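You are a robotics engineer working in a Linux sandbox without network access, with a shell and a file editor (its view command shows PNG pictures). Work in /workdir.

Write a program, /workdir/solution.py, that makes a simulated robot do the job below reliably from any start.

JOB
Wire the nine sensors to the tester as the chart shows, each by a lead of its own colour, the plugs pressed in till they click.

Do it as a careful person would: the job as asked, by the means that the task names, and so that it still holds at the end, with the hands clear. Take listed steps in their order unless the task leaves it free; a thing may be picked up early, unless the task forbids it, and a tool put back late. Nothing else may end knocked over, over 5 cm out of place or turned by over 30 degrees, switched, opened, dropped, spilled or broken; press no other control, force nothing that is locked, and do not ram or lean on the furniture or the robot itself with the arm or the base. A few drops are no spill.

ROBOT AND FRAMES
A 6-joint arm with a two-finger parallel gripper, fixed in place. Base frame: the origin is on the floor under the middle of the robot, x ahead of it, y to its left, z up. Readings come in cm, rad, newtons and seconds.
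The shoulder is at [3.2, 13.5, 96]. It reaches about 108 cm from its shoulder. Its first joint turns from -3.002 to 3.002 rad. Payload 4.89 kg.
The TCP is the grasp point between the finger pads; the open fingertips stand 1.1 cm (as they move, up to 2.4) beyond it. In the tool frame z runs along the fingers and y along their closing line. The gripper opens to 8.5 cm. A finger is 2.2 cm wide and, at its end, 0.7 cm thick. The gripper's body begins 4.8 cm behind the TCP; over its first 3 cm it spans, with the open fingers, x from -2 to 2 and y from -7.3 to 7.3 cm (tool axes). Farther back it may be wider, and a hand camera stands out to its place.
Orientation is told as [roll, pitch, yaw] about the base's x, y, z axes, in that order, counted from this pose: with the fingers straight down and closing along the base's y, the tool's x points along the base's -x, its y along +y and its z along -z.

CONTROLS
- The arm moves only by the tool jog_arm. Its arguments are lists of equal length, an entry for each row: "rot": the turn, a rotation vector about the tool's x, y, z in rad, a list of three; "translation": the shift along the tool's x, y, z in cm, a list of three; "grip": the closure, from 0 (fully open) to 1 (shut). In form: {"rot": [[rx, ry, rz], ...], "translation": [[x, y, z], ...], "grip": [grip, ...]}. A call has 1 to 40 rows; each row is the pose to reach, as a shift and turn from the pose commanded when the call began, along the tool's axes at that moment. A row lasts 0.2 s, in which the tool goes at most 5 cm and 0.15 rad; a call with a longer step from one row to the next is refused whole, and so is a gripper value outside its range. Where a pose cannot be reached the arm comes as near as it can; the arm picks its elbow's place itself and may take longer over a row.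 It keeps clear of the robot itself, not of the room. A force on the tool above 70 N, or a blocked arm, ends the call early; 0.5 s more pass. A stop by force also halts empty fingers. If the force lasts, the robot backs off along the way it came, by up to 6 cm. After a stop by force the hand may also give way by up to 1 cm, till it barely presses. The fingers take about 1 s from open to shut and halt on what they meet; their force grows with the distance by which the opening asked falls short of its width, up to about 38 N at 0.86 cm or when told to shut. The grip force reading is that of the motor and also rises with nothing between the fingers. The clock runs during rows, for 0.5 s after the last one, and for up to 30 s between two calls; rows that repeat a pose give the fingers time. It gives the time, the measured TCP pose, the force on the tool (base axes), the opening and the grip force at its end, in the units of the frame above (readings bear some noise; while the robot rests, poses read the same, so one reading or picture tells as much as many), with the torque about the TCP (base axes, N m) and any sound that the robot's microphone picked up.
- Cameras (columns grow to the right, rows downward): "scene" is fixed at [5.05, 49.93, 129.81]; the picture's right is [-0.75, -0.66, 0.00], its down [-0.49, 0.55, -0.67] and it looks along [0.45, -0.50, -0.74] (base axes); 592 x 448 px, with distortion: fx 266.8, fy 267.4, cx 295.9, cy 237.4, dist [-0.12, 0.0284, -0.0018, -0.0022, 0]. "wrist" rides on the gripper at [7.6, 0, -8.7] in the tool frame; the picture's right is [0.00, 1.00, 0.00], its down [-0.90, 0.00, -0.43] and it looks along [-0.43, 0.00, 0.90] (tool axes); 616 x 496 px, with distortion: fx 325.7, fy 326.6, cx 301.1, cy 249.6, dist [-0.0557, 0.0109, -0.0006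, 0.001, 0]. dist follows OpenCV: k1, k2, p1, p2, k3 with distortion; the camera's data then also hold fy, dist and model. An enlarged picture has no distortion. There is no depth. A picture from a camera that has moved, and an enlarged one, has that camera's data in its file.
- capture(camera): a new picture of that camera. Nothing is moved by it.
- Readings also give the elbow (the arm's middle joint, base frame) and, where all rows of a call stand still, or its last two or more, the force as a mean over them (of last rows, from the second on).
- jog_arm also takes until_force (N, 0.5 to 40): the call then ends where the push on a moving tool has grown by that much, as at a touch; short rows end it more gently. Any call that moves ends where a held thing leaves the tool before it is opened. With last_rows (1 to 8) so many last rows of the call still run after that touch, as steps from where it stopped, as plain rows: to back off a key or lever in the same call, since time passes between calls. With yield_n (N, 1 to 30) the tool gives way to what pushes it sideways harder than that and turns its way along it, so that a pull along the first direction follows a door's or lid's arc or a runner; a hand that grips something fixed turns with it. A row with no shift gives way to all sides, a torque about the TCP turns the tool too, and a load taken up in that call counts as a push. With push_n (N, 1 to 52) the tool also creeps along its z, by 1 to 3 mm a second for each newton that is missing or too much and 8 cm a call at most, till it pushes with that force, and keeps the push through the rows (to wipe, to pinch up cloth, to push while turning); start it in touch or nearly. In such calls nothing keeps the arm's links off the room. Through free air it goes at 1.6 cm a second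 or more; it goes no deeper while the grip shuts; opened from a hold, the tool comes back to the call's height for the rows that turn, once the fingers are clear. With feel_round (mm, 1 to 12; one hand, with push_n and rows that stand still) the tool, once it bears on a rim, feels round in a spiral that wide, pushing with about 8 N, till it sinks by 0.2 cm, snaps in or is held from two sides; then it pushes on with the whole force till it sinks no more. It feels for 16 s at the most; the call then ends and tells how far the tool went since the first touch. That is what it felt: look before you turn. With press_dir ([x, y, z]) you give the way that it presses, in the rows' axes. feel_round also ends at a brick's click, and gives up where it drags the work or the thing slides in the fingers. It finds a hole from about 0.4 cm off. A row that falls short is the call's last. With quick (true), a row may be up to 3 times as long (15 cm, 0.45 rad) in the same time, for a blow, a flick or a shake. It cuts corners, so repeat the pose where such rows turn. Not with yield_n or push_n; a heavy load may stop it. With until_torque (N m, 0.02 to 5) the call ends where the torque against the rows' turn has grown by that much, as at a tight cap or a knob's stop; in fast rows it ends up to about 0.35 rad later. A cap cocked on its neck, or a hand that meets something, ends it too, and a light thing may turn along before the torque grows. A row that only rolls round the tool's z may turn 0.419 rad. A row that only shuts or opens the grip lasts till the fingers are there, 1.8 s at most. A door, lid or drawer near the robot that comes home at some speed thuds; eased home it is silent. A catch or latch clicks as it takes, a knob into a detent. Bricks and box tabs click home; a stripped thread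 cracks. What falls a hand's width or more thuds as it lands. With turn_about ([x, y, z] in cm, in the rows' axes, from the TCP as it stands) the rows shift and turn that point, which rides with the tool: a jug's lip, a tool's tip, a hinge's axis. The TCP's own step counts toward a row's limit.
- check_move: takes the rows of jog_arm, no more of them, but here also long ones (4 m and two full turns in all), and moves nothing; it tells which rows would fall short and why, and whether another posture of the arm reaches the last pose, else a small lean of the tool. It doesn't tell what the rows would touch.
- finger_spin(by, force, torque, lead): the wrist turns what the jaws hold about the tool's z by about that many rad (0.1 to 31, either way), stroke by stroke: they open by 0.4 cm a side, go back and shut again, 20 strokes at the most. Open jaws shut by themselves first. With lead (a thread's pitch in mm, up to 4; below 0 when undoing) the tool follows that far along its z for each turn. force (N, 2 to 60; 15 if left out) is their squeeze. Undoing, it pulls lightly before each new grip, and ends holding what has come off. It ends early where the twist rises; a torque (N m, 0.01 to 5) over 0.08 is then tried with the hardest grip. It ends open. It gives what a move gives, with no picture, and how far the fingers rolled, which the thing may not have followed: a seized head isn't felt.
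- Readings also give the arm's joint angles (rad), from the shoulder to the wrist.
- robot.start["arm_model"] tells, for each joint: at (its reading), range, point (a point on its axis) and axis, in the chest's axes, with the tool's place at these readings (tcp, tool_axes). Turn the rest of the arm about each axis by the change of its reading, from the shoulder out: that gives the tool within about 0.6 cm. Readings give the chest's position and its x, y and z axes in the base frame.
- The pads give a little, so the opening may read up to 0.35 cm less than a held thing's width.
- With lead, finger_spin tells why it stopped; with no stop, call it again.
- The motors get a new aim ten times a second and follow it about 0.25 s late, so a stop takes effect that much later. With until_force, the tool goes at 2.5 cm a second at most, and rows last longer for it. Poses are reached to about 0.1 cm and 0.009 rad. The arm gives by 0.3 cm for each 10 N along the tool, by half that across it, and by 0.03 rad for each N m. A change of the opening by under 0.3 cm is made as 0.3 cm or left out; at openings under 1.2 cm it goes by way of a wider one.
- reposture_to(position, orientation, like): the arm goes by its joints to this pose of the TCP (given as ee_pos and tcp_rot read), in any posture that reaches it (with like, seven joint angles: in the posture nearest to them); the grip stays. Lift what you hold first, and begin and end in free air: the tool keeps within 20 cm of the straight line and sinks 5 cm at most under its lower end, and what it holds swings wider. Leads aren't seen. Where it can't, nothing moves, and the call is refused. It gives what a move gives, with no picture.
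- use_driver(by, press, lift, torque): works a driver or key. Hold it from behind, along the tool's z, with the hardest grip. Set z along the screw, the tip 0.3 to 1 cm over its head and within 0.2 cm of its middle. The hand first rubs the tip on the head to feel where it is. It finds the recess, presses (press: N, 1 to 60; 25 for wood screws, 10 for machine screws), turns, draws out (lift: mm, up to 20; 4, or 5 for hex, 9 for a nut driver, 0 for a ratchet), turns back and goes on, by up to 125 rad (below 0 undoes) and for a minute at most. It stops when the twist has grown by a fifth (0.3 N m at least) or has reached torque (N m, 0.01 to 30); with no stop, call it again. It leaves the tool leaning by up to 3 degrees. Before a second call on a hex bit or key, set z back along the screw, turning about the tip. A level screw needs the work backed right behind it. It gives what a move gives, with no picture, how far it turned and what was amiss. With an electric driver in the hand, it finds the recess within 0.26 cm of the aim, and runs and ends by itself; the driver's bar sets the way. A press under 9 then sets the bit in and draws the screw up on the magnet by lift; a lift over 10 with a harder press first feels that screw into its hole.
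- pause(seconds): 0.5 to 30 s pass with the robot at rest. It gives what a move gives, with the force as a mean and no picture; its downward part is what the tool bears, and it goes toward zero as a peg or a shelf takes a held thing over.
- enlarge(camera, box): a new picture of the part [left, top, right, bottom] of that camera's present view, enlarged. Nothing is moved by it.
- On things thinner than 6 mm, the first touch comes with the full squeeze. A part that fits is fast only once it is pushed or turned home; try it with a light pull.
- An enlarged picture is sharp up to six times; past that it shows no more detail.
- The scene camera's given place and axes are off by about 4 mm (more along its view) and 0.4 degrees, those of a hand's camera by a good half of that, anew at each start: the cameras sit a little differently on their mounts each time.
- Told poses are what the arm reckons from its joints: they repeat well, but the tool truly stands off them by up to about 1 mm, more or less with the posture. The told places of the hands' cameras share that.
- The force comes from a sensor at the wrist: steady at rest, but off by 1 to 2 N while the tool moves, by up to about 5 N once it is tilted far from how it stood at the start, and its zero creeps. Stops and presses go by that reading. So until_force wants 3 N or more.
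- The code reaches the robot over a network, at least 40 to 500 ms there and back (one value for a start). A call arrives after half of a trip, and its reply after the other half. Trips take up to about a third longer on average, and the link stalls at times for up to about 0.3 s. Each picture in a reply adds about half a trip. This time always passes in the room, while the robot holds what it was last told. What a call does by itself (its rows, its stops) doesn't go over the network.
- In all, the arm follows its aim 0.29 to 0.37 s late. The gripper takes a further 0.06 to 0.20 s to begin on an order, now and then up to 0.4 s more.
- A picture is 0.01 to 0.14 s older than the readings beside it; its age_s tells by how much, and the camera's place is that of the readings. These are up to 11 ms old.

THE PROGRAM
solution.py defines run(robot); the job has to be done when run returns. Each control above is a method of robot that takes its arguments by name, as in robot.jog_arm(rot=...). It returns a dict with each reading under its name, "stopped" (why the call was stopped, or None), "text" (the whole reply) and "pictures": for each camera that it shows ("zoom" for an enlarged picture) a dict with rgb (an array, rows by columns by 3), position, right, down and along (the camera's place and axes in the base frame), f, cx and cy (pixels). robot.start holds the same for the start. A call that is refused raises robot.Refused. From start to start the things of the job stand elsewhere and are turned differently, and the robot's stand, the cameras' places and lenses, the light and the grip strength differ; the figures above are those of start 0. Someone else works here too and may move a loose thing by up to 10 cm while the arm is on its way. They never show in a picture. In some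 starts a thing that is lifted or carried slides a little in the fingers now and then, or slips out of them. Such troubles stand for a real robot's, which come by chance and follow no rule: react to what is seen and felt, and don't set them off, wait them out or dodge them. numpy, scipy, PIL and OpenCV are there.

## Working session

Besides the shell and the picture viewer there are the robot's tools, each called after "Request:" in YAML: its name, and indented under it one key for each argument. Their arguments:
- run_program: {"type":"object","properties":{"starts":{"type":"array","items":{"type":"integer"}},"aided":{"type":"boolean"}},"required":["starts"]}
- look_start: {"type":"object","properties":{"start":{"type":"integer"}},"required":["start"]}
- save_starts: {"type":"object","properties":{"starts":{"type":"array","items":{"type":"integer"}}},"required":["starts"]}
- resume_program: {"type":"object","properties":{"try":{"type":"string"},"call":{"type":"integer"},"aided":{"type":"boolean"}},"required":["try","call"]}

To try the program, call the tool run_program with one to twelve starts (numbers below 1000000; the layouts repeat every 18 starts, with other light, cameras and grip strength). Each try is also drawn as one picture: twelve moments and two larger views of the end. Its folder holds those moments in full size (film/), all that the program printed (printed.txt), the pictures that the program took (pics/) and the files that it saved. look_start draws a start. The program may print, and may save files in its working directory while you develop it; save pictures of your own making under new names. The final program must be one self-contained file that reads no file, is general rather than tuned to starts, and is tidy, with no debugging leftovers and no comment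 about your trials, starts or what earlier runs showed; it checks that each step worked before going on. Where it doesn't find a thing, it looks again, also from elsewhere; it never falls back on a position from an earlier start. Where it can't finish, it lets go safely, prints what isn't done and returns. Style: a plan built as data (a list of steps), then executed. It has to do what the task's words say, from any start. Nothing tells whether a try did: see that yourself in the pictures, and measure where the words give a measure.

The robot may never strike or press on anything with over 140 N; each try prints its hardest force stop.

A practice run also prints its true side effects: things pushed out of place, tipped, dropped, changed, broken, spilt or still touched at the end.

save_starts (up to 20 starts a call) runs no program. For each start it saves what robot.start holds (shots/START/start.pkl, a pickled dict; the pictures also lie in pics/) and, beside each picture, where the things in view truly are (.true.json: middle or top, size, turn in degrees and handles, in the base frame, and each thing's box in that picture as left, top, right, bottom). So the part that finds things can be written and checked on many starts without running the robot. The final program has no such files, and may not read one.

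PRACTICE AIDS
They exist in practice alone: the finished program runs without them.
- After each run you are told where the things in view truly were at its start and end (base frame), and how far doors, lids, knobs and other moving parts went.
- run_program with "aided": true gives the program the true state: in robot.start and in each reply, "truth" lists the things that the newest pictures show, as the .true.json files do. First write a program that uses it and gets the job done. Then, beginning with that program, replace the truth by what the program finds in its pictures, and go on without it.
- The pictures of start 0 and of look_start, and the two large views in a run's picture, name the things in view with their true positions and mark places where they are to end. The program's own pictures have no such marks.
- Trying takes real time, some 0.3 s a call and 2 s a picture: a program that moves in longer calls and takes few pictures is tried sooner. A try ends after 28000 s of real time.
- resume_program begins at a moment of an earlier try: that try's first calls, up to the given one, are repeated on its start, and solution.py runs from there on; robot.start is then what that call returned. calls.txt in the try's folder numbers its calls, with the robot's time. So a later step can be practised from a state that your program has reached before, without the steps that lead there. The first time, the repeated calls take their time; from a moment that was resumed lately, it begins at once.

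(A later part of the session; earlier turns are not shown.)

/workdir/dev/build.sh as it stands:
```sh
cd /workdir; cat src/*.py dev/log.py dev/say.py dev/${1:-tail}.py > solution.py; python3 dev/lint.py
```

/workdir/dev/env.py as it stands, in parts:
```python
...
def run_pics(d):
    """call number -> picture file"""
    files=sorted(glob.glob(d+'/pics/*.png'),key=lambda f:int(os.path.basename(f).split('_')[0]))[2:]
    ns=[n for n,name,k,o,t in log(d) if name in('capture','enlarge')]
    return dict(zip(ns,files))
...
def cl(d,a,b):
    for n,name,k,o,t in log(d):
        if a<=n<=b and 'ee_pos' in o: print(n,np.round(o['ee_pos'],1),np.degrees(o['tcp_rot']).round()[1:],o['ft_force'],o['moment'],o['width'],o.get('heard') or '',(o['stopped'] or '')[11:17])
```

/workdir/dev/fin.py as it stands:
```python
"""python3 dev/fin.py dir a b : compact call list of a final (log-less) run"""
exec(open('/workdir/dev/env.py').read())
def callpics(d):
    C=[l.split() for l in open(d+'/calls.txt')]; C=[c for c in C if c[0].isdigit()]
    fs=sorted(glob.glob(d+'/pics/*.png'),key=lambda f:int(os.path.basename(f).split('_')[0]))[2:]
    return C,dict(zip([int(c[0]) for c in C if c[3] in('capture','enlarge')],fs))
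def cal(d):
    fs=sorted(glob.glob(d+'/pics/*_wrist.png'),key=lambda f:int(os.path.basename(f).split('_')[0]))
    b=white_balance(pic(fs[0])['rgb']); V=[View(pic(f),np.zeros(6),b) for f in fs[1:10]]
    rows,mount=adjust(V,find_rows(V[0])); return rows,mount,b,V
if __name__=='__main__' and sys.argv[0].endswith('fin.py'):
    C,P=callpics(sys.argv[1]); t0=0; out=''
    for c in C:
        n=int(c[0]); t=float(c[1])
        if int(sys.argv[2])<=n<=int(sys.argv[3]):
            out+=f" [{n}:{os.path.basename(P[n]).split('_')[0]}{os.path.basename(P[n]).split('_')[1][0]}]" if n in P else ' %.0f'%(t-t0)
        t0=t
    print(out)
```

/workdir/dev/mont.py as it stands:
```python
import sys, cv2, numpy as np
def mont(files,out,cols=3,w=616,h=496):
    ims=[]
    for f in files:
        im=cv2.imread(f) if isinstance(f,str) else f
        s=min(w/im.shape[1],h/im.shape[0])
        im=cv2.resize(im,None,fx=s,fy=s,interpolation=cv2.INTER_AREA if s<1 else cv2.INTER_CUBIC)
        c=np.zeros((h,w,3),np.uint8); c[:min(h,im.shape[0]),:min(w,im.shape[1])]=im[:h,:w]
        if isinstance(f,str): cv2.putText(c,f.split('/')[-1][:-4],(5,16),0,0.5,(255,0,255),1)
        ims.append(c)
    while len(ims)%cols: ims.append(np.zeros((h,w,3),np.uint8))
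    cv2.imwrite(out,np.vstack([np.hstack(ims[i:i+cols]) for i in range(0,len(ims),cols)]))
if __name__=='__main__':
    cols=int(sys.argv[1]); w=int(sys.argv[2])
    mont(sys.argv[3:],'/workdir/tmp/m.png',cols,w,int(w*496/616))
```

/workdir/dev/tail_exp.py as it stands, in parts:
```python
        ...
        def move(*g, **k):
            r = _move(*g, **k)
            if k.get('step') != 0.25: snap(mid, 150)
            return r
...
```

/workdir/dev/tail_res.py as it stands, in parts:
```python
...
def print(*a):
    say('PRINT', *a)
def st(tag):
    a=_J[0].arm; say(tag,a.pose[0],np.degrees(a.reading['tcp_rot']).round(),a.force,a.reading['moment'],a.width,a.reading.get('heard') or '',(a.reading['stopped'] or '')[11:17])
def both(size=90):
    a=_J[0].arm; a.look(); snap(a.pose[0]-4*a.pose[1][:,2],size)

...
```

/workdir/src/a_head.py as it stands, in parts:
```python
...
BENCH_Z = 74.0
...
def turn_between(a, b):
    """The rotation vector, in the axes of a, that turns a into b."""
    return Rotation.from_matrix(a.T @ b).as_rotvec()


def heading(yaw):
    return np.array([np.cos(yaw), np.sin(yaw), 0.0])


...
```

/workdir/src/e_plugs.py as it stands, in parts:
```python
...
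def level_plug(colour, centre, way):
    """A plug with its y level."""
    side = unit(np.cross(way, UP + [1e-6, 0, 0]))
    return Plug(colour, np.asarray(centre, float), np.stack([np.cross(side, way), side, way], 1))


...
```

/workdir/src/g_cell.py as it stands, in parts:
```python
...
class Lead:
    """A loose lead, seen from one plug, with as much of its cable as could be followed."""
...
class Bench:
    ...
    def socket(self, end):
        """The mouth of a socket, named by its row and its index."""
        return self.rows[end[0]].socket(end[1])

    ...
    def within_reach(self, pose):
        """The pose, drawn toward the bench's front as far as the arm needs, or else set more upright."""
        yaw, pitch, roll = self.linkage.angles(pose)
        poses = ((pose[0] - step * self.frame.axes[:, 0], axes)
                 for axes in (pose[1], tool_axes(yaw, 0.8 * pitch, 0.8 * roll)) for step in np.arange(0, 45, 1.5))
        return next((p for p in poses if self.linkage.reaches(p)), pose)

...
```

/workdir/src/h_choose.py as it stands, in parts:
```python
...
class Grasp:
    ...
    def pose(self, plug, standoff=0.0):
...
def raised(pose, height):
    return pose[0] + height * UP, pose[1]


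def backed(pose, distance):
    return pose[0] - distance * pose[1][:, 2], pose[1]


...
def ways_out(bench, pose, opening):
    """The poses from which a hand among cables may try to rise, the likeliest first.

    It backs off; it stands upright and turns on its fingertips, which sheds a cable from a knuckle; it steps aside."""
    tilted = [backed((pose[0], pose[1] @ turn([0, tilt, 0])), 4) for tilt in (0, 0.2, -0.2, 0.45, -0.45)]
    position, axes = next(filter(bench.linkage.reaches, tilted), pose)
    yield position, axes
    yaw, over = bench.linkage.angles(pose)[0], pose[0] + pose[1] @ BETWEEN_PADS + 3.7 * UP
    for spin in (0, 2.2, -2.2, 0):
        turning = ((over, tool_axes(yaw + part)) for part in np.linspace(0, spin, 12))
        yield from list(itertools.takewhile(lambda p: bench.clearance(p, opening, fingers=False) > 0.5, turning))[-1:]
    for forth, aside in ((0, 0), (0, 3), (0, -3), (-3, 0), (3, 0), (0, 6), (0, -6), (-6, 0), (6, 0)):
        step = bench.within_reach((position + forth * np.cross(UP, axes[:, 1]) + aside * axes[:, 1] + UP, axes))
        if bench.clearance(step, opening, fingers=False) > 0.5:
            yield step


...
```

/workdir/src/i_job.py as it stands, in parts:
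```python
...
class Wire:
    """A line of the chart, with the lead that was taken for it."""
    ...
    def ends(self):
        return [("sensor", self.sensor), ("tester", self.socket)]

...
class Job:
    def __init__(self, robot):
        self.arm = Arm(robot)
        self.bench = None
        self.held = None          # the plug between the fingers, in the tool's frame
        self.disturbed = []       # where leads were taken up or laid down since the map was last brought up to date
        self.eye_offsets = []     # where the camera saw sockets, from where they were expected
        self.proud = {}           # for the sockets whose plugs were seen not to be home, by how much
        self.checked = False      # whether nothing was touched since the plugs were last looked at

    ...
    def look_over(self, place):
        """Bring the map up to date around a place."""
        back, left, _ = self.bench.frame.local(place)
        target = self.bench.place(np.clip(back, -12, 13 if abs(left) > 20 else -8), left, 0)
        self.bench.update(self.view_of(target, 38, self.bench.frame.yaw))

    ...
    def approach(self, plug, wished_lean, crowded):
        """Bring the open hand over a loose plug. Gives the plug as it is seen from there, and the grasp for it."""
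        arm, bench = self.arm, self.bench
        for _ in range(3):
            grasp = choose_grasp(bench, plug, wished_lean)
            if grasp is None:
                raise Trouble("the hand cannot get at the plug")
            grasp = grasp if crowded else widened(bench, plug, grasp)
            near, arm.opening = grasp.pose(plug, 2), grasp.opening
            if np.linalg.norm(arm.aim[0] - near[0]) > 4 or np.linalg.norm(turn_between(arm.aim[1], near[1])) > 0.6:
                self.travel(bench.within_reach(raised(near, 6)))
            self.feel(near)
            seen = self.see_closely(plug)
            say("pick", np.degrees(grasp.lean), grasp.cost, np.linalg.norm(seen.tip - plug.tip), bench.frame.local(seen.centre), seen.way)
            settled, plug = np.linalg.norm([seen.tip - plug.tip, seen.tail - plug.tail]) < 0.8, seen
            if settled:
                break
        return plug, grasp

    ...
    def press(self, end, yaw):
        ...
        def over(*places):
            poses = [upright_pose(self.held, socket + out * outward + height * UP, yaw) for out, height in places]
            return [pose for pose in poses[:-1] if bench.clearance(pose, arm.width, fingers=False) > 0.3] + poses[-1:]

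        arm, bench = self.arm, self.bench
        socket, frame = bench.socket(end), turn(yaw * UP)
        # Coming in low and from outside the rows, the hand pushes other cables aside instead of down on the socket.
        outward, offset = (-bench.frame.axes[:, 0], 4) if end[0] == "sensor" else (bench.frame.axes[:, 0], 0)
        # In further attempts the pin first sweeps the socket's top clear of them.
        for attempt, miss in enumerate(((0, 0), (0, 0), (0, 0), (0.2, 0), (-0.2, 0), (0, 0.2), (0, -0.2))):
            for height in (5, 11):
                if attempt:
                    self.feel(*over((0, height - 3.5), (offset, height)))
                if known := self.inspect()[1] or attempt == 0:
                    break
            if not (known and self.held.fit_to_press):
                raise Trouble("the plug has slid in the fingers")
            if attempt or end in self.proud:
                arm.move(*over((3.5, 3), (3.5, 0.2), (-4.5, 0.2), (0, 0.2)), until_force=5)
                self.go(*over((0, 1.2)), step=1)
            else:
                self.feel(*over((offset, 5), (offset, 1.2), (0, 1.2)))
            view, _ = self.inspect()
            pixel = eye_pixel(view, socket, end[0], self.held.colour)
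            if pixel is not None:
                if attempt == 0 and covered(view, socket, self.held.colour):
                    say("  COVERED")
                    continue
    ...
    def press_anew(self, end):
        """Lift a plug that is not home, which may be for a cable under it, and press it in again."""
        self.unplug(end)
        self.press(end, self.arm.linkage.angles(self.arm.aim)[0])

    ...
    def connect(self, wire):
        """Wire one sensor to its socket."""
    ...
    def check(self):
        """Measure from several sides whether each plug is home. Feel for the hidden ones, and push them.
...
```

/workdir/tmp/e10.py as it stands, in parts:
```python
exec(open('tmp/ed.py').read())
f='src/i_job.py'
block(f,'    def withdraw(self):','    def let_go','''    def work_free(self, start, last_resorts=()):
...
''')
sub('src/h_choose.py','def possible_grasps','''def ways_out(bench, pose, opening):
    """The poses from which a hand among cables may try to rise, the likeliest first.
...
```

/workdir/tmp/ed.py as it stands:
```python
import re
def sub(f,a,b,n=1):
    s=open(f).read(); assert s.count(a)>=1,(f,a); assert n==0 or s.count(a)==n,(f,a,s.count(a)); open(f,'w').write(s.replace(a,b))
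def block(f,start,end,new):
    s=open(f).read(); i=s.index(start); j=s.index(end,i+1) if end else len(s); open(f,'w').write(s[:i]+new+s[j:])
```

View /workdir/tmp/m.png

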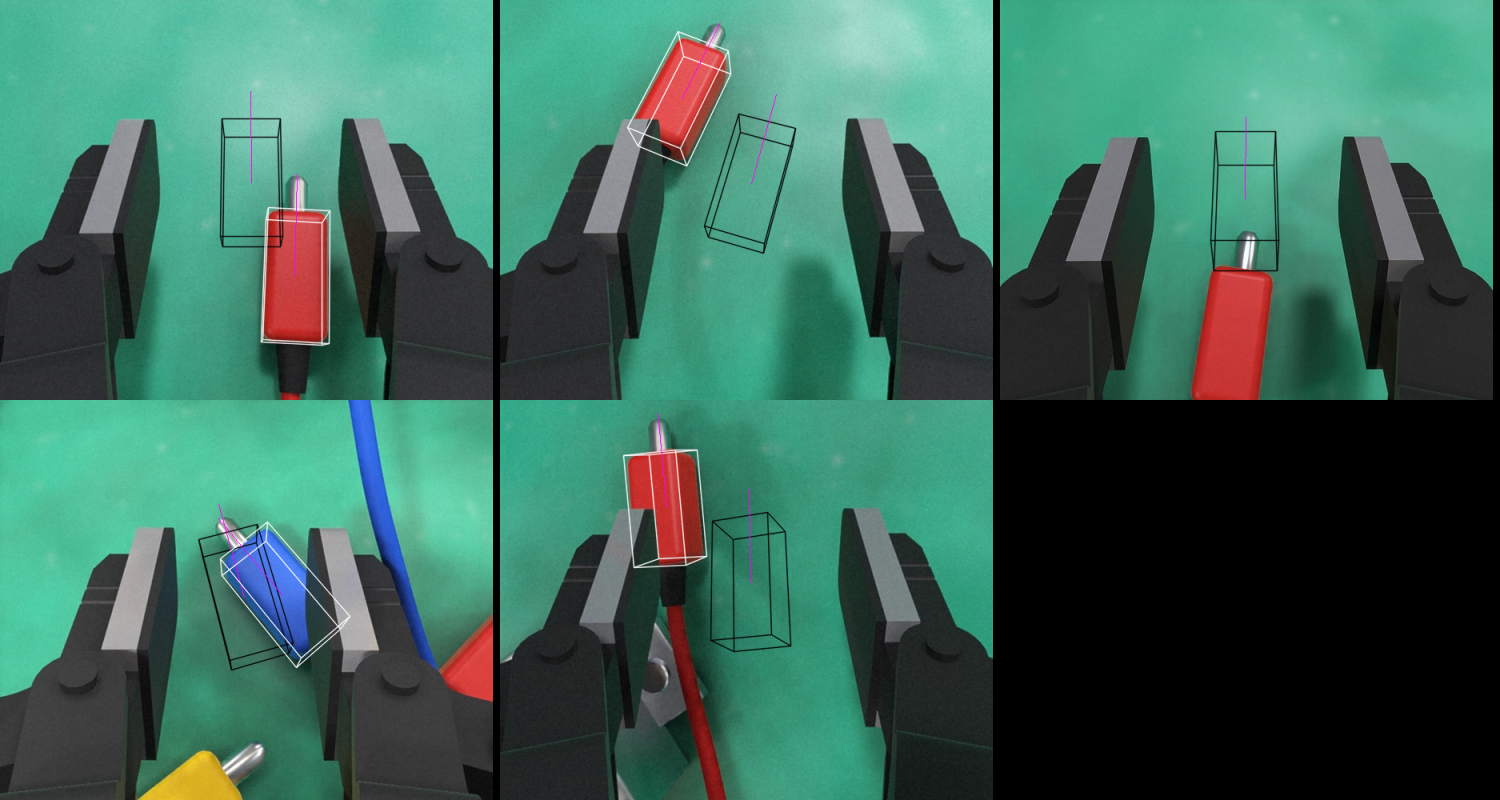

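```bash
cd /workdir && cat dev/mkhook.py; cat dev/hookcases.txt; ls dev tmp/*.py | tr '\n' ' '; cat dev/tail_res.py | head -60 | cut -c1-200
```

```text
"""python3 dev/mkhook.py body.py : resume build that knows several runs, told apart by the pose"""
exec(open('/workdir/dev/fin.py').read())
import base64
CASES=eval(open('/workdir/dev/hookcases.txt').read()); out=[]
for d,call in CASES:
    f=f'/workdir/tmp/hook_{d}_{call}.pkl'
    if not os.path.exists(f):
        rows,mount,b,V=cal('keep/'+d); chart=read_chart(V[3],rows['tester']); L=log('keep/'+d)
        st=L[0][3]; st.pop('truth',None); seated={}; link=Linkage(st)
        for c,p in st['pictures'].items(): p['rgb']=pic(f'keep/{d}/pics/000_{c}.png')['rgb'].shape
        for n,name,k,o,t in L:
            if n<=call and 'ee_pos' in o:
                pose=pose_of(o)
                if 'snap' in str(o.get('heard')):
                    c=pose[0]+pose[1]@[-.5,0,2.3]
                    seated[min(((k,i) for k in rows for i in range(9)),key=lambda e:np.linalg.norm(rows[e[0]].socket(e[1])-c))]=link.angles(pose)[0]
        pickle.dump((pose[0],st,{k:(r.middle,r.yaw) for k,r in rows.items()},mount,b,(chart.origin,chart.axes,chart.wiring),seated),open(f,'wb'))
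    out.append(pickle.load(open(f,'rb')))
open('/workdir/dev/tail_res.py','w').write(open('/workdir/dev/tail_hook.py').read()+f'''
import base64 as _b64
_BLOB={base64.b64encode(pickle.dumps(out))!r}
def run(robot):
    import traceback
    robot = _R[0] = Logged(robot)
    try:
        now=robot.pause(seconds=0.5)
        _,st,rows,mount,bal,chart,seated=min(_pickle.loads(_b64.b64decode(_BLOB)),key=lambda c:np.linalg.norm(c[0]-now['ee_pos']))
        for p in st['pictures'].values(): p['rgb']=np.zeros(p['rgb'],np.uint8)
        robot.start=st
        job=_J[0]=Job(robot); arm=job.arm; arm.mount,arm.balance=mount,bal
        arm.note(now); arm.aim=arm.pose; arm.opening=arm.width*(arm.width>2)
        job.bench=Bench(arm.linkage,{{k:Row(*r) for k,r in rows.items()}},Chart(*chart))
        job.bench.seated=seated; arm.latched=len(seated)
        body(job)
    except Exception:
        say(traceback.format_exc()[-600:])
'''+open(sys.argv[1]).read())
os.system('sh /workdir/dev/build.sh tail_res')
[('033_start119',398),('033_start32',459),('033_start45',459),('033_start43',505)]
tmp/a.py tmp/body1.py tmp/body2.py tmp/body3.py tmp/body4.py tmp/body5.py tmp/body6.py tmp/body7.py tmp/body8.py tmp/body9.py tmp/c0.py tmp/c1.py tmp/c2.py tmp/c3.py tmp/c4.py tmp/ch.py tmp/e1.py tmp/e10.py tmp/e2.py tmp/e3.py tmp/e4.py tmp/e5.py tmp/e6.py tmp/e7.py tmp/e8.py tmp/e9.py tmp/ed.py tmp/hs.py tmp/ih.py tmp/k1.py tmp/k2.py tmp/m1.py tmp/m2.py tmp/ms.py tmp/my.py tmp/s1.py tmp/s2.py tmp/s3.py tmp/t.py tmp/t1.py tmp/t2.py tmp/t3.py tmp/t4.py tmp/t9.py tmp/tw.py tmp/u1.py tmp/v1.py tmp/v2.py tmp/v3.py tmp/v4.py tmp/v5.py tmp/v6.py tmp/v7.py tmp/v8.py tmp/v9.py  dev: audit.py base.py brief.py build.sh cam.py cases.py env.py exp1.py fin.py final.py hookcases.txt lint.py log.py mkhook.py mkres.py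 mock.py mont.py odd.py say.py seat.py tail.py tail_check.py tail_exp.py tail_hook.py tail_res.py tail_survey.py 
_print = print
def print(*a):
    say('PRINT', *a)
def st(tag):
    a=_J[0].arm; say(tag,a.pose[0],np.degrees(a.reading['tcp_rot']).round(),a.force,a.reading['moment'],a.width,a.reading.get('heard') or '',(a.reading['stopped'] or '')[11:17])
def both(size=90):
    a=_J[0].arm; a.look(); snap(a.pose[0]-4*a.pose[1][:,2],size)

import base64 as _b64
_BLOB=b'gASV+ToAAAAAAABdlCgojBZudW1weS5fY29yZS5tdWx0aWFycmF5lIwMX3JlY29uc3RydWN0lJOUjAVudW1weZSMB25kYXJyYXmUk5RLAIWUQwFilIeUUpQoSwFLA4WUaASMBWR0eXBllJOUjAJmOJSJiIeUUpQoSwOMATyUTk5OSv////9K/////0sAdJRi
def run(robot):
    import traceback
    robot = _R[0] = Logged(robot)
    try:
        now=robot.pause(seconds=0.5)
        _,st,rows,mount,bal,chart,seated=min(_pickle.loads(_b64.b64decode(_BLOB)),key=lambda c:np.linalg.norm(c[0]-now['ee_pos']))
        for p in st['pictures'].values(): p['rgb']=np.zeros(p['rgb'],np.uint8)
        robot.start=st
        job=_J[0]=Job(robot); arm=job.arm; arm.mount,arm.balance=mount,bal
        arm.note(now); arm.aim=arm.pose; arm.opening=arm.width*(arm.width>2)
        job.bench=Bench(arm.linkage,{k:Row(*r) for k,r in rows.items()},Chart(*chart))
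        job.bench.seated=seated; arm.latched=len(seated)
        body(job)
    except Exception:
        say(traceback.format_exc()[-600:])
def body(job):
    job.withdraw(); st("end"); both(160)
```

```bash
cd /workdir && python3 - <<'E'
exec(open('/workdir/dev/env.py').read())
d='runs/048_start65'
F=run_pics(d)
ns=[n for n in F if 438<n<525]; print(ns)
cl(d,449,456)
cl(d,476,492)
mont([F[n] for n in ns[:9]],'tmp/m.png',3,600,480)
E
```

```text
[440, 442, 445, 447, 451, 470, 492, 494, 496, 499, 503, 509, 511, 520, 522, 524]
449 [68.7 -6.1 76.7] [45. 41.] [2.1, 2.4, 1.1] [-0.18, 0.06, 0.09] 1.39  
450 [68.7 -6.1 78.7] [45. 41.] [1.7, 2.0, -0.1] [-0.21, 0.16, 0.03] 1.39  
452 [68.5 -6.1 86. ] [41. 42.] [6.2, 3.2, -1.6] [-0.21, 0.21, -0.01] 1.39  row 3:
453 [70.6 -4.3 80.2] [45. 42.] [0.7, 2.2, -0.3] [-0.26, 0.09, 0.1] 1.39  
454 [70.7 -4.3 89.8] [45. 42.] [4.2, 2.9, -2.2] [-0.26, 0.17, 0.04] 1.39  row 3:
455 [70.7 -4.3 79.6] [44. 42.] [-0.5, 0.6, 1.0] [-0.09, -0.08, 0.03] 1.39  row 5:
456 [70.7 -4.3 79.5] [44. 42.] [1.2, 2.4, 0.2] [-0.25, 0.1, 0.1] 1.39  row 2:
476 [ 65.5  -8.9 101.3] [ 0. 41.] [2.4, 2.0, -1.9] [-0.24, 0.13, 0.0] 1.39  row 3:
477 [65.3 -9.  90.2] [ -0. 145.] [1.1, 1.1, -0.2] [-0.21, 0.13, 0.01] 1.39  
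478 [65.3 -9.  99.4] [ -0. 145.] [2.3, 2.2, -1.6] [-0.32, 0.1, -0.01] 1.39  row 3:
479 [65.3 -9.  90.1] [ -0. -84.] [0.4, 1.5, -0.1] [-0.23, 0.02, 0.02] 1.39  
480 [ 65.3  -9.  103.2] [  0. -85.] [1.3, 1.9, -1.2] [-0.25, 0.1, 0.03] 1.39  
481 [ 65.1  -8.5 107.4] [ 0. 41.] [1.1, 0.9, 0.1] [-0.16, 0.13, 0.03] 1.39  
482 [ 69.8 -17.1 107.5] [  0. -87.] [0.8, 2.2, -0.1] [-0.35, 0.09, 0.02] 1.39  
483 [69.2 -3.1 90.2] [  0. -87.] [0.6, 0.8, 0.1] [-0.15, 0.05, 0.03] 1.39  
484 [69.2 -2.8 82.3] [ 35. -87.] [0.9, 1.6, -0.1] [-0.26, 0.08, 0.04] 1.39  
485 [69.1 -2.7 79.1] [ 49. -87.] [0.9, 2.2, -0.6] [-0.22, 0.1, 0.05] 1.39  
486 [69.1 -2.6 76.4] [ 49. -87.] [-0.3, 3.0, 5.9] [-0.13, 0.14, 0.03] 1.39  
487 [69.1 -2.7 76.4] [ 49. -87.] [-1.4, 3.6, 11.1] [0.02, 0.24, 0.09] 1.39  
488 [69.1 -2.7 76.4] [ 49. -87.] [0.7, 2.5, -0.4] [-0.27, 0.09, 0.02] 2.57  
489 [69.2 -5.6 78.6] [ 49. -87.] [1.0, 2.6, -1.6] [-0.15, 0.11, 0.05] 2.57  
490 [69.2 -5.6 91.6] [ 49. -87.] [0.9, 1.9, -1.5] [-0.1, 0.1, 0.04] 2.57  
491 [ 75.1  -2.7 102.5] [6. 0.] [0.8, 1.7, -0.3] [-0.28, 0.08, 0.05] 2.57  
```

View /workdir/tmp/m.png

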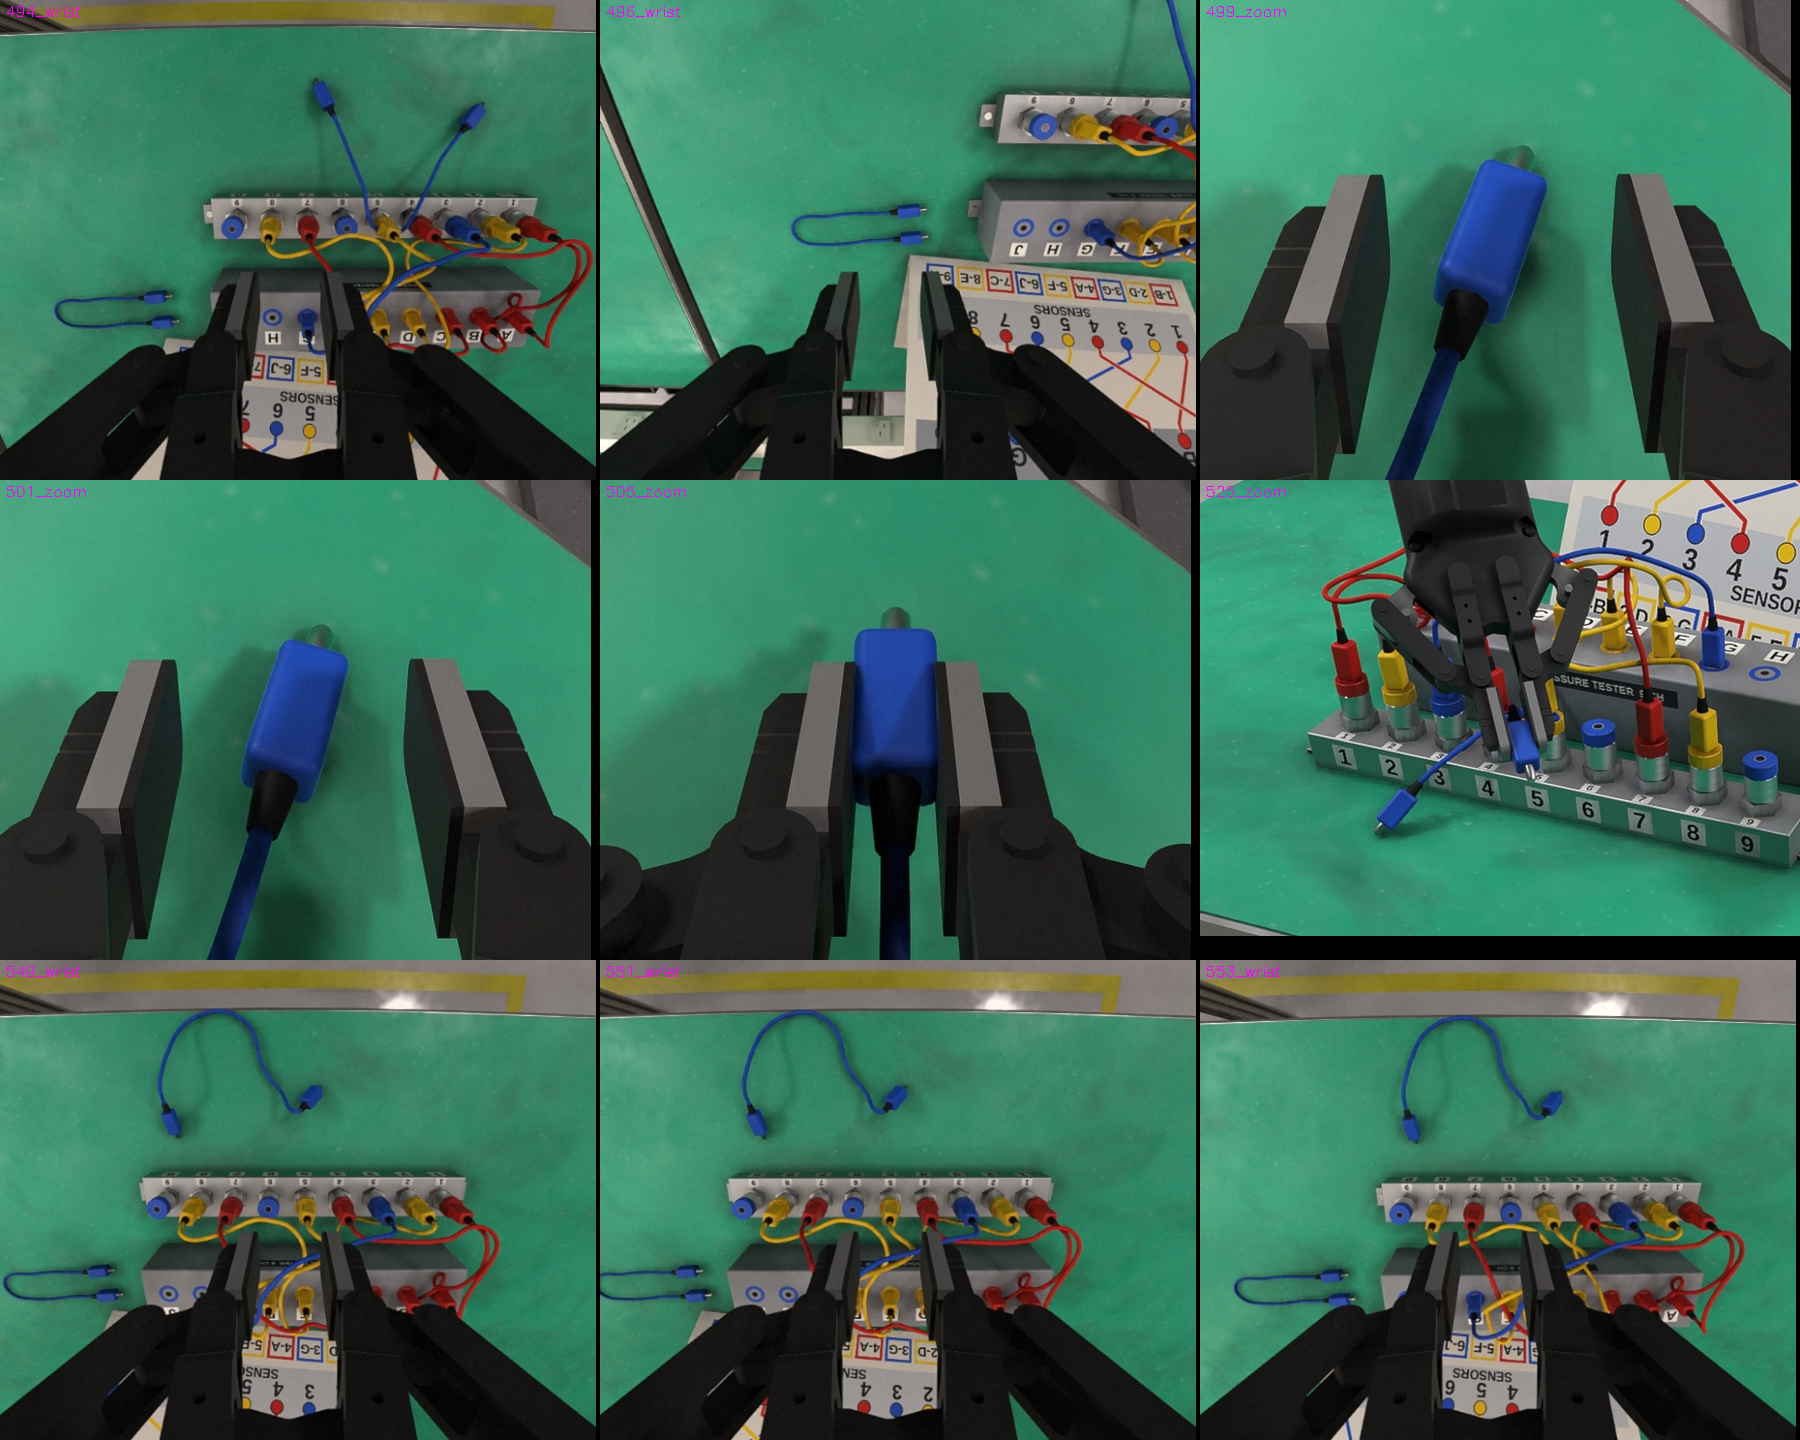

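```bash
cd /workdir && python3 - <<'E'
import sys; sys.path.insert(0,'tmp')
from ed import *
f='src/i_job.py'
sub(f,'''        self.checked = False      # whether''','''        self.sweeps = []          # the sockets whose tops were swept, once for each time
        self.checked = False      # whether''')
sub(f,'''                arm.move(*over((3.5, 3), (3.5, 0.2), (-4.5, 0.2), (0, 0.2)), until_force=5)
''','''                first, last = ((3.5, -4.5), (-2.5, 3.5))[self.sweeps.count(end) % 2]
                self.sweeps.append(end)
                arm.move(*over((first, 3), (first, 0.2), (last, 0.2), (0, 0.2)), until_force=5)
''')
sub(f,'''        # In further attempts the pin first sweeps the socket's top clear of them.
''','''        # In further attempts the pin first sweeps the socket's top clear of them, inward and outward by turns.
''')
E
echo "[('048_start63',558),('048_start62',260),('048_start65',204)]" > dev/hookcases.txt
cat tmp/body8.py tmp/body7.py | head -40
cat > tmp/body10.py <<'E'
def body(job):
    arm,bench=job.arm,job.bench
    if len(bench.seated)==18:
        e=('tester',4); job.proud={e:0.4}; job.sweeps=[e]
        job.press_anew(e); st('done'); both()
        job.checked=False; job.check()
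    else:
        w=Wire(0,bench.chart.wiring[0]); w.lanes=[heading(bench.frame.yaw+np.radians(125))]
        p=level_plug('red',[0,0,0],np.array([1.,0,0])); w.lead=Lead(p,None,np.linspace(p.tail,p.tail-[25,0,0],50))
        job.look_over(bench.socket(w.ends[0])+20*w.lane)
        job.connect(w); st('done'); both(160)
E
python3 dev/mkhook.py tmp/body10.py
```

```text
def body(job):
    arm=job.arm; arm.set_opening(2.6); st('open')
    start=arm.aim; yaw,pitch,_=arm.linkage.angles(start)
    tips=start[0]+start[1]@[0,0,1.8]
    def at(dy,p,h=0,f=0):
        A=tool_axes(yaw+dy,p); return tips-A@[0,0,1.8]+h*UP-f*heading(yaw),A
    up=next(p for p in (0,-.1,-.2,-.3,-.4,pitch) if job.bench.clearance(at(0,p,12),2.6,fingers=False)>0.5 and job.bench.clearance(at(0,p,1),2.6,fingers=False)>0.5)
    arm.move(at(0,up,1.0),until_force=5); st('upright'); both()
    arm.move(at(0,up,12),until_force=4); st('rise'); both()
def body(job):
    arm=job.arm; both(); arm.set_opening(2.6); st('open'); 
    arm.move(backed(arm.aim,4),until_force=5); st('back'); both()
    arm.move(raised(arm.aim,12),until_force=4); st('up'); both()
```

Request:
resume_program:
  try: "048_start63"
  call: 558
  aided: true

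```text
start 63: the program ran to its end; ended at 1526 s after 43 calls; force stops 0; side effects: none; picture: runs/049_start63/film.png
truly, at the start (base frame, cm): red lead middle [63.5, 19.4, 74.3]; red plug middle [62.9, 9.8, 74.7], turned 69.0 degrees; red plug middle [66.3, 11.9, 74.7], turned -119.0 degrees; yellow lead middle [60.6, 34.3, 74.3]; yellow plug middle [57.9, 25.2, 74.7], turned -107.0 degrees; yellow plug middle [61.9, 24.9, 74.7], turned 174.0 degrees; blue lead middle [67.7, -29.3, 74.6]; blue plug middle [63.4, -22.2, 74.7], turned -117.0 degrees; blue plug middle [67.2, -21.0, 74.7], turned -31.0 degrees; red lead middle [78.0, 34.4, 74.3]; red plug middle [78.0, 25.0, 74.7], turned -79.0 degrees; red plug middle [81.9, 25.8, 74.7], turned -43.0 degrees; yellow lead middle [66.4, -18.3, 75.0]; yellow plug middle [62.5, -14.3, 74.7], turned 179.0 degrees; yellow plug middle [66.4, -13.6, 74.7], turned -145.0 degrees; blue lead middle [76.8, -44.1, 74.3]
truly, at the end (base frame, cm): red lead middle [83.7, -7.0, 84.4]; red plug middle [75.5, -14.0, 82.0], turned -104.0 degrees; red plug middle [86.0, 1.9, 82.4], turned 163.0 degrees; yellow lead middle [79.6, -10.0, 85.3]; yellow plug middle [75.5, -18.0, 82.0], turned -106.0 degrees; yellow plug middle [86.0, -6.0, 82.4], turned 177.0 degrees; blue lead middle [78.1, -7.4, 85.3]; blue plug middle [75.5, 2.0, 82.0], turned -89.0 degrees; blue plug middle [86.0, -14.0, 82.4], turned 101.0 degrees; red lead middle [80.3, 6.7, 86.0]; red plug middle [86.0, 6.0, 82.4], turned 175.0 degrees; red plug middle [75.5, 10.0, 82.0], turned 105.0 degrees; yellow lead middle [82.9, 3.2, 83.5]; yellow plug middle [75.5, 6.0, 82.0], turned -150.0 degrees; yellow plug middle [86.0, -2.0,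 82.4], turned -164.0 degrees; blue lead middle [79.7, -18.8, 90.5]
```

Request:
resume_program:
  try: "048_start62"
  call: 260
  aided: true

```text
start 62: the program ran to its end; ended at 1001 s after 100 calls; force stops 0; side effects: none; picture: runs/050_start62/film.png
truly, at the start (base frame, cm): red lead middle [54.3, 17.6, 74.3]; red plug middle [54.1, 8.1, 74.7], turned -72.0 degrees; red plug middle [58.1, 8.9, 74.7], turned -27.0 degrees; yellow lead middle [55.9, 29.6, 74.3]; yellow plug middle [53.3, 20.5, 74.7], turned -94.0 degrees; yellow plug middle [57.3, 20.3, 74.7], turned -43.0 degrees; blue lead middle [57.4, -51.4, 74.3]; blue plug middle [53.4, -42.8, 74.7], turned -74.0 degrees; blue plug middle [57.3, -41.9, 74.7], turned -9.0 degrees; red lead middle [74.6, 28.0, 74.3]; red plug middle [73.2, 18.6, 74.7], turned -87.0 degrees; red plug middle [77.2, 18.9, 74.7], turned -51.0 degrees; yellow lead middle [63.5, -23.2, 74.3]; yellow plug middle [59.0, -14.8, 74.7], turned -71.0 degrees; yellow plug middle [62.8, -13.7, 74.7], turned -6.0 degrees; blue lead middle [76.3, -48.4, 74.3]
truly, at the end (base frame, cm): red lead middle [73.1, -9.5, 87.5]; red plug middle [70.5, -19.1, 82.0], turned -90.0 degrees; red plug middle [81.0, -3.0, 82.4], turned 57.0 degrees; yellow lead middle [78.1, -0.6, 83.7]; yellow plug middle [70.5, 1.0, 82.0], turned -105.0 degrees; yellow plug middle [81.0, -7.0, 82.4], turned 45.0 degrees; blue lead middle [57.4, -51.4, 74.3]; blue plug middle [53.4, -42.8, 74.7], turned -74.0 degrees; blue plug middle [57.3, -41.9, 74.7], turned -9.0 degrees; red lead middle [76.2, 2.0, 83.2]; red plug middle [70.5, 5.0, 82.1], turned -90.0 degrees; red plug middle [81.0, 1.0, 82.4], turned 152.0 degrees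; yellow lead middle [74.4, -16.8, 87.3]; yellow plug middle [70.5, -11.0, 82.0], turned -75.0 degrees; yellow plug middle [81.0, -15.0, 82.4], turned 108.0 degrees; blue lead middle [76.3, -48.4, 74.3]
```

```bash
cd /workdir; cut -c1-170 runs/049_start63/say.txt; cut -c1-170 runs/050_start62/say.txt | grep -v -E "flat|fits"
```

```text
   6  1469    23   held (array([-0.48,  0.06,  2.34]), 60.9) 0.96 0.98
   9  1476    46   held (array([-0.49,  0.03,  2.37]), 61.0) 0.97 0.97
  11  1481    54   push 0.3 [ 0.   -0.01 -0.61] [0.8 1.1 0.2] False
  12  1483    58   push 0.3 [ 0.06 -0.02 -1.  ] [-5.5  4.9 18.8] True
  13  1484    59   firm [ 0.08 -0.02 -0.99] [-4.5  4.8 17.1]
  17  1496    74 done [ 82.68  -6.06 100.65] [  1. -29.  -3.] [ 0.7  1.7 -0.8] [-0.17, 0.12, -0.15] 2.61  
  43  1526   118 RISES s5:0.12 s6:0.13 s8:0.08 t2:0.09 t5:0.10 t7:0.08 t8:0.11 t9:0.10
   9   780    11   MATE along 21.66 front -1.57 turn 14.09 dip 26.08 roll -1.84
  12   787    17   close 0.95
  12   787    17 pick 55.0 0.17 0.61 [-10.73  34.43  -5.93] [-0.8   0.61 -0.  ]
  14   790    22   close 0.49
  14   790    22   close 1.0
  14   790    22 pick 50.0 0.0 2.3 [-8.57 33.91 -5.95] [-0.76  0.65  0.  ]
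  16   793    28   close 0.59
  16   793    28   close 1.0
  16   793    28 pick 50.0 0.01 2.05 [-7.4  32.29 -5.95] [-0.8   0.61  0.  ]
  20   800    40   held (array([-0.85,  0.04,  2.1 ]), 49.3) 0.99 0.52
  24   811    57 REGRIP 50.0 1.28 None
  27   814    62   held (array([-1.17, -0.  ,  1.67]), 49.5) 0.98 0.45
  29   820    68 REGRIP 50.0 1.28 None
  32   823    74   held None 0.85 0.51
  35   837    84 PRINT Another attempt at 1-B: the plug sits badly in the fingers.
  45   859    98   MATE along 16.88 front 0.98 turn 28.85 dip -1.05 roll 3.05
  48   866   105   close 1.0
  48   866   105 pick 50.0 0.15 0.37 [-10.26  29.07  -5.95] [-0.9   0.44 -0.  ]
  52   872   118   held None 0.85 0.55
  56   886   134 REGRIP 50.0 1.28 None
  61   899   142 PRINT Another attempt at 1-B: the plug sits badly in the fingers.
  71   922   157   MATE along 13.99 front -1.64 turn 24.09 dip 4.12 roll -20.88
  74   929   165   close 0.61
  74   929   165   close 0.76
  74   929   165 pick 50.0 0.45 0.35 [-7.56 27.76 -5.95] [-0.43  0.9   0.  ]
  77   937   172   close 0.9
  77   937   172 pick 50.0 1.94 1.03 [-7.47 27.93 -5.96] [-0.81  0.58 -0.  ]
  80   945   180   close 1.0
  80   945   180 pick 45.0 0.7 0.76 [-7.15 27.36 -5.95] [-0.63  0.77  0.  ]
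  84   952   191   held (array([-0.29,  0.  ,  2.68]), 43.7) 0.99 0.99
  84   952   191   yaw -118.31 cost 1.44
  88   971   225   held (array([-0.26, -0.02,  2.63]), 43.3) 0.99 0.99
  90   978   237   held (array([-0.29, -0.01,  2.66]), 43.1) 1.0 1.0
  92   982   244   push 0.3 [-0.02 -0.03 -0.53] [ 0.  -0.8 -0.1] False
  93   985   250   push 0.3 [ 0.01 -0.02 -1.  ] [-4.3 -0.4 25.7] True
  94   986   252   firm [ 0.01 -0.02 -1.  ] [-4.7 -0.6 22.5]
  98   999   265 done [80.5   5.33 99.72] [  -1.  -47. -119.] [-0.7 -0.1  0.6] [0.01, -0.09, 0.06] 2.6  
```

```bash
cd /workdir && python3 - <<'E'
import sys; sys.path.insert(0,'tmp')
from ed import *
f='src/i_job.py'
sub(f,'''            if np.linalg.norm(arm.aim[0] - near[0]) > 4 or np.linalg.norm(turn_between(arm.aim[1], near[1])) > 0.6:
''','''            # Moving sideways, a hand that rests on the cable would drag a lying plug along.
            move = max(np.linalg.norm(arm.aim[0] - near[0]), 6.5 * np.linalg.norm(turn_between(arm.aim[1], near[1])))
            if move > (1.8 if plug.centre[2] < BENCH_Z + 1.6 else 4):
''')
E
python3 dev/mkhook.py tmp/body10.py
```

```text
(no output)
```

Request:
resume_program:
  try: "048_start62"
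  call: 260
  aided: true

```text
start 62: the program ran to its end; ended at 968 s after 88 calls; force stops 0; side effects: none; picture: runs/051_start62/film.png
truly, at the start (base frame, cm): red lead middle [54.3, 17.6, 74.3]; red plug middle [54.1, 8.1, 74.7], turned -72.0 degrees; red plug middle [58.1, 8.9, 74.7], turned -27.0 degrees; yellow lead middle [55.9, 29.6, 74.3]; yellow plug middle [53.3, 20.5, 74.7], turned -94.0 degrees; yellow plug middle [57.3, 20.3, 74.7], turned -43.0 degrees; blue lead middle [57.4, -51.4, 74.3]; blue plug middle [53.4, -42.8, 74.7], turned -74.0 degrees; blue plug middle [57.3, -41.9, 74.7], turned -9.0 degrees; red lead middle [74.6, 28.0, 74.3]; red plug middle [73.2, 18.6, 74.7], turned -87.0 degrees; red plug middle [77.2, 18.9, 74.7], turned -51.0 degrees; yellow lead middle [63.5, -23.2, 74.3]; yellow plug middle [59.0, -14.8, 74.7], turned -71.0 degrees; yellow plug middle [62.8, -13.7, 74.7], turned -6.0 degrees; blue lead middle [76.3, -48.4, 74.3]
truly, at the end (base frame, cm): red lead middle [73.1, -9.5, 87.5]; red plug middle [70.5, -19.1, 82.0], turned -90.0 degrees; red plug middle [81.0, -3.0, 82.4], turned 57.0 degrees; yellow lead middle [78.0, -0.5, 83.7]; yellow plug middle [70.5, 1.0, 82.0], turned -104.0 degrees; yellow plug middle [81.0, -7.0, 82.4], turned 44.0 degrees; blue lead middle [57.4, -51.4, 74.3]; blue plug middle [53.4, -42.8, 74.7], turned -74.0 degrees; blue plug middle [57.3, -41.9, 74.7], turned -9.0 degrees; red lead middle [76.8, 1.9, 83.8]; red plug middle [70.5, 5.0, 82.1], turned -90.0 degrees; red plug middle [81.0, 1.0, 82.4], turned 145.0 degrees; yellow lead middle [74.4, -16.8, 87.3]; yellow plug middle [70.5, -11.0, 82.0], turned -75.0 degrees; yellow plug middle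 [81.0, -15.0, 82.4], turned 108.0 degrees; blue lead middle [76.3, -48.4, 74.3]
```

Request:
resume_program:
  try: "048_start65"
  call: 204
  aided: true

```text
start 65: the program ran to its end; ended at 676 s after 54 calls; force stops 0; side effects: none; picture: runs/052_start65/film.png
truly, at the start (base frame, cm): red lead middle [65.0, 24.3, 74.4]; red plug middle [65.9, 14.9, 74.7], turned -153.0 degrees; red plug middle [69.5, 16.6, 74.7], turned -71.0 degrees; yellow lead middle [65.7, 32.6, 74.3]; yellow plug middle [66.9, 23.2, 74.7], turned 114.0 degrees; yellow plug middle [70.7, 24.6, 74.7], turned -24.0 degrees; blue lead middle [67.8, -40.7, 74.5]; blue plug middle [64.5, -31.9, 74.7], turned -98.0 degrees; blue plug middle [68.0, -31.3, 74.7], turned -79.0 degrees; red lead middle [74.0, 32.4, 74.3]; red plug middle [76.0, 23.2, 74.7], turned -67.0 degrees; red plug middle [79.6, 24.9, 74.7], turned -31.0 degrees; yellow lead middle [75.0, -11.3, 74.3]; yellow plug middle [69.9, -3.8, 74.7], turned -101.0 degrees; yellow plug middle [73.3, -1.7, 74.7], turned 94.0 degrees; blue lead middle [82.3, -40.9, 74.3]
truly, at the end (base frame, cm): red lead middle [84.6, -0.5, 88.6]; red plug middle [80.5, -9.0, 82.0], turned -104.0 degrees; red plug middle [91.0, 7.0, 82.4], turned -93.0 degrees; yellow lead middle [84.5, -5.1, 87.0]; yellow plug middle [80.5, -13.0, 82.0], turned -105.0 degrees; yellow plug middle [91.0, -1.0, 82.4], turned -176.0 degrees; blue lead middle [67.8, -40.7, 74.5]; blue plug middle [64.5, -31.9, 74.7], turned -98.0 degrees; blue plug middle [68.0, -31.3, 74.7], turned -79.0 degrees; red lead middle [88.0, 13.6, 84.3]; red plug middle [80.5, 15.0, 82.0], turned -90.0 degrees; red plug middle [91.0, 11.1, 82.5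], turned -178.0 degrees; yellow lead middle [84.5, 4.9, 83.9]; yellow plug middle [80.5, 11.0, 82.0], turned -76.0 degrees; yellow plug middle [91.0, 3.0, 82.4], turned 8.0 degrees; blue lead middle [82.3, -40.9, 74.3]
```

```bash
cd /workdir; for d in runs/051_* runs/052_*; do cut -c1-170 $d/say.txt | grep -v -E "flat|fits"; done
```

```text
   9   780    11   MATE along 21.67 front -1.59 turn 14.22 dip 26.52 roll -1.99
  12   787    18   close 0.95
  12   787    18 pick 55.0 0.18 0.56 [-10.74  34.44  -5.93] [-0.79  0.61 -0.  ]
  15   793    28   close 0.57
  15   793    28   close 0.85
  15   793    28 pick 50.0 0.0 2.9 [-7.97 33.55 -5.94] [-0.8  0.6 -0. ]
  18   799    38   close 0.52
  18   799    38 PRINT Another attempt at 1-B: the plug is not where it was.
  28   822    63   MATE along 8.35 front -6.28 turn 24.46 dip 41.73 roll -32.22
  31   832    70   close 0.52
  31   832    70   close 0.76
  31   832    70 pick 55.0 0.62 5.44 [-4.22 24.99 -5.31] [-0.89  0.28 -0.37]
  34   839    78   close 0.71
  34   839    78 pick 55.0 0.32 0.65 [-4.72 23.94 -6.26] [-0.85  0.52  0.12]
  37   846    86   close 1.0
  37   846    86 pick 15.0 5.0 0.55 [-4.93 23.72 -5.94] [-0.9   0.44 -0.01]
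  41   852    98   held (array([ 0.78, -0.01,  2.42]), 14.6) 1.0 0.49
  45   866   119 REGRIP 50.0 1.28 None
  48   869   125   held (array([ 0.14, -0.01,  3.26]), 49.2) 0.99 0.52
  49   873   128   yaw -125.81 cost 1.31
  53   893   161   held (array([0.12, 0.01, 3.33]), 48.1) 0.99 0.98
  55   900   173   held (array([0.1 , 0.01, 3.33]), 48.2) 1.0 1.0
  57   904   182   push 0.3 [ 0.03 -0.09 -0.5 ] [ 0.4 -1.   2.2] False
  58   907   186   push 0.3 [ 0.14  0.15 -0.95] [-0.3  0.4 27.4] False
  60   910   189   HOLE 9.04
  65   921   209   SHOULDER 0.68 [0.03 0.01 0.23] [-7.5 -4.3 36.5] False
  66   923   214   SHOULDER 0.68 [0.03 0.03 0.2 ] [-8.4 -4.  52.6] False
  75   937   237   held (array([-0.6 ,  0.01,  2.38]), 46.8) 0.99 0.99
  78   945   254   held (array([-0.58,  0.04,  2.39]), 46.5) 0.98 0.98
  80   950   262   push 0.3 [ 0.03 -0.03 -0.49] [-0.1 -0.2  0.4] False
  81   953   269   push 0.3 [ 0.06 -0.06 -0.99] [-0.5 -1.3 25.8] True
  82   954   272   firm [ 0.06 -0.07 -0.98] [-2.4 -2.8 24.6]
  86   966   287 done [ 81.83   4.42 100.09] [   0.  -32. -126.] [-0.6 -0.1  0.4] [0.01, -0.09, 0.02] 2.6  
   9   570    11   MATE along 21.23 front -1.48 turn 14.93 dip 30.11 roll -1.54
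  12   576    17   close 0.9
  12   576    17 pick 55.0 0.2 0.52 [-10.39  34.6   -5.27] [-0.83  0.46 -0.31]
  15   582    26   close 0.19
  15   582    26 PRINT Another attempt at 1-B: the plug is not where it was.
  25   603    47   MATE along 12.67 front -4.76 turn 24.51 dip 24.14 roll -8.59
  28   611    55   close 1.0
  28   611    55 pick 55.0 0.12 0.47 [-3.17 28.72 -5.9 ] [-0.83  0.56  0.  ]
  31   617    64   close 1.0
  31   617    64 pick 45.0 3.72 1.39 [-3.   29.04 -5.9 ] [-0.52  0.86  0.  ]
  34   624    74   close 1.0
  34   624    74 pick 45.0 2.21 0.43 [-3.18 28.73 -5.91] [-0.54  0.84  0.  ]
  38   630    85   held (array([-0.16, -0.  ,  2.99]), 43.9) 0.98 0.31
  38   630    85   yaw -88.26 cost 1.96
  42   647   115   held (array([-0.14,  0.02,  3.01]), 43.6) 0.99 0.99
  44   654   129   held (array([-0.14,  0.02,  3.01]), 43.6) 0.93 0.88
  46   660   138   push 0.3 [-0.01  0.02 -0.39] [ 2.2 -0.1 -0.6] False
  47   662   144   push 0.3 [ 0.07  0.05 -0.98] [-3.5 -0.5 21.1] True
  48   664   146   firm [ 0.08  0.04 -0.98] [-4.2  0.1 17.7]
  52   675   159 done [ 87.78  16.34 100.06] [  1. -47. -89.] [1.4 1.1 0.5] [-0.05, 0.16, -0.11] 2.59  
```

```bash
cd /workdir && cp src/e_plugs.py tmp/e_plugs_wide.py && cp bak/r048/e_plugs.py src/ && python3 - <<'E'
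import sys; sys.path.insert(0,'tmp')
from ed import *
f='src/i_job.py'
sub(f,'''            # Moving sideways, a hand that rests on the cable would drag a lying plug along.
            move = max(np.linalg.norm(arm.aim[0] - near[0]), 6.5 * np.linalg.norm(turn_between(arm.aim[1], near[1])))
            if move > (1.8 if plug.centre[2] < BENCH_Z + 1.6 else 4):
''','''            if np.linalg.norm(arm.aim[0] - near[0]) > 4 or np.linalg.norm(turn_between(arm.aim[1], near[1])) > 0.6:
''')
f='src/h_choose.py'
sub(f,'''    tilted = [backed((pose[0]''','''    if pose[0][2] < BENCH_Z + 5.5:
        yield bench.within_reach(raised(pose, 3))
    tilted = [backed((pose[0]''')
E
python3 dev/mkhook.py tmp/body10.py
```

```text
(no output)
```

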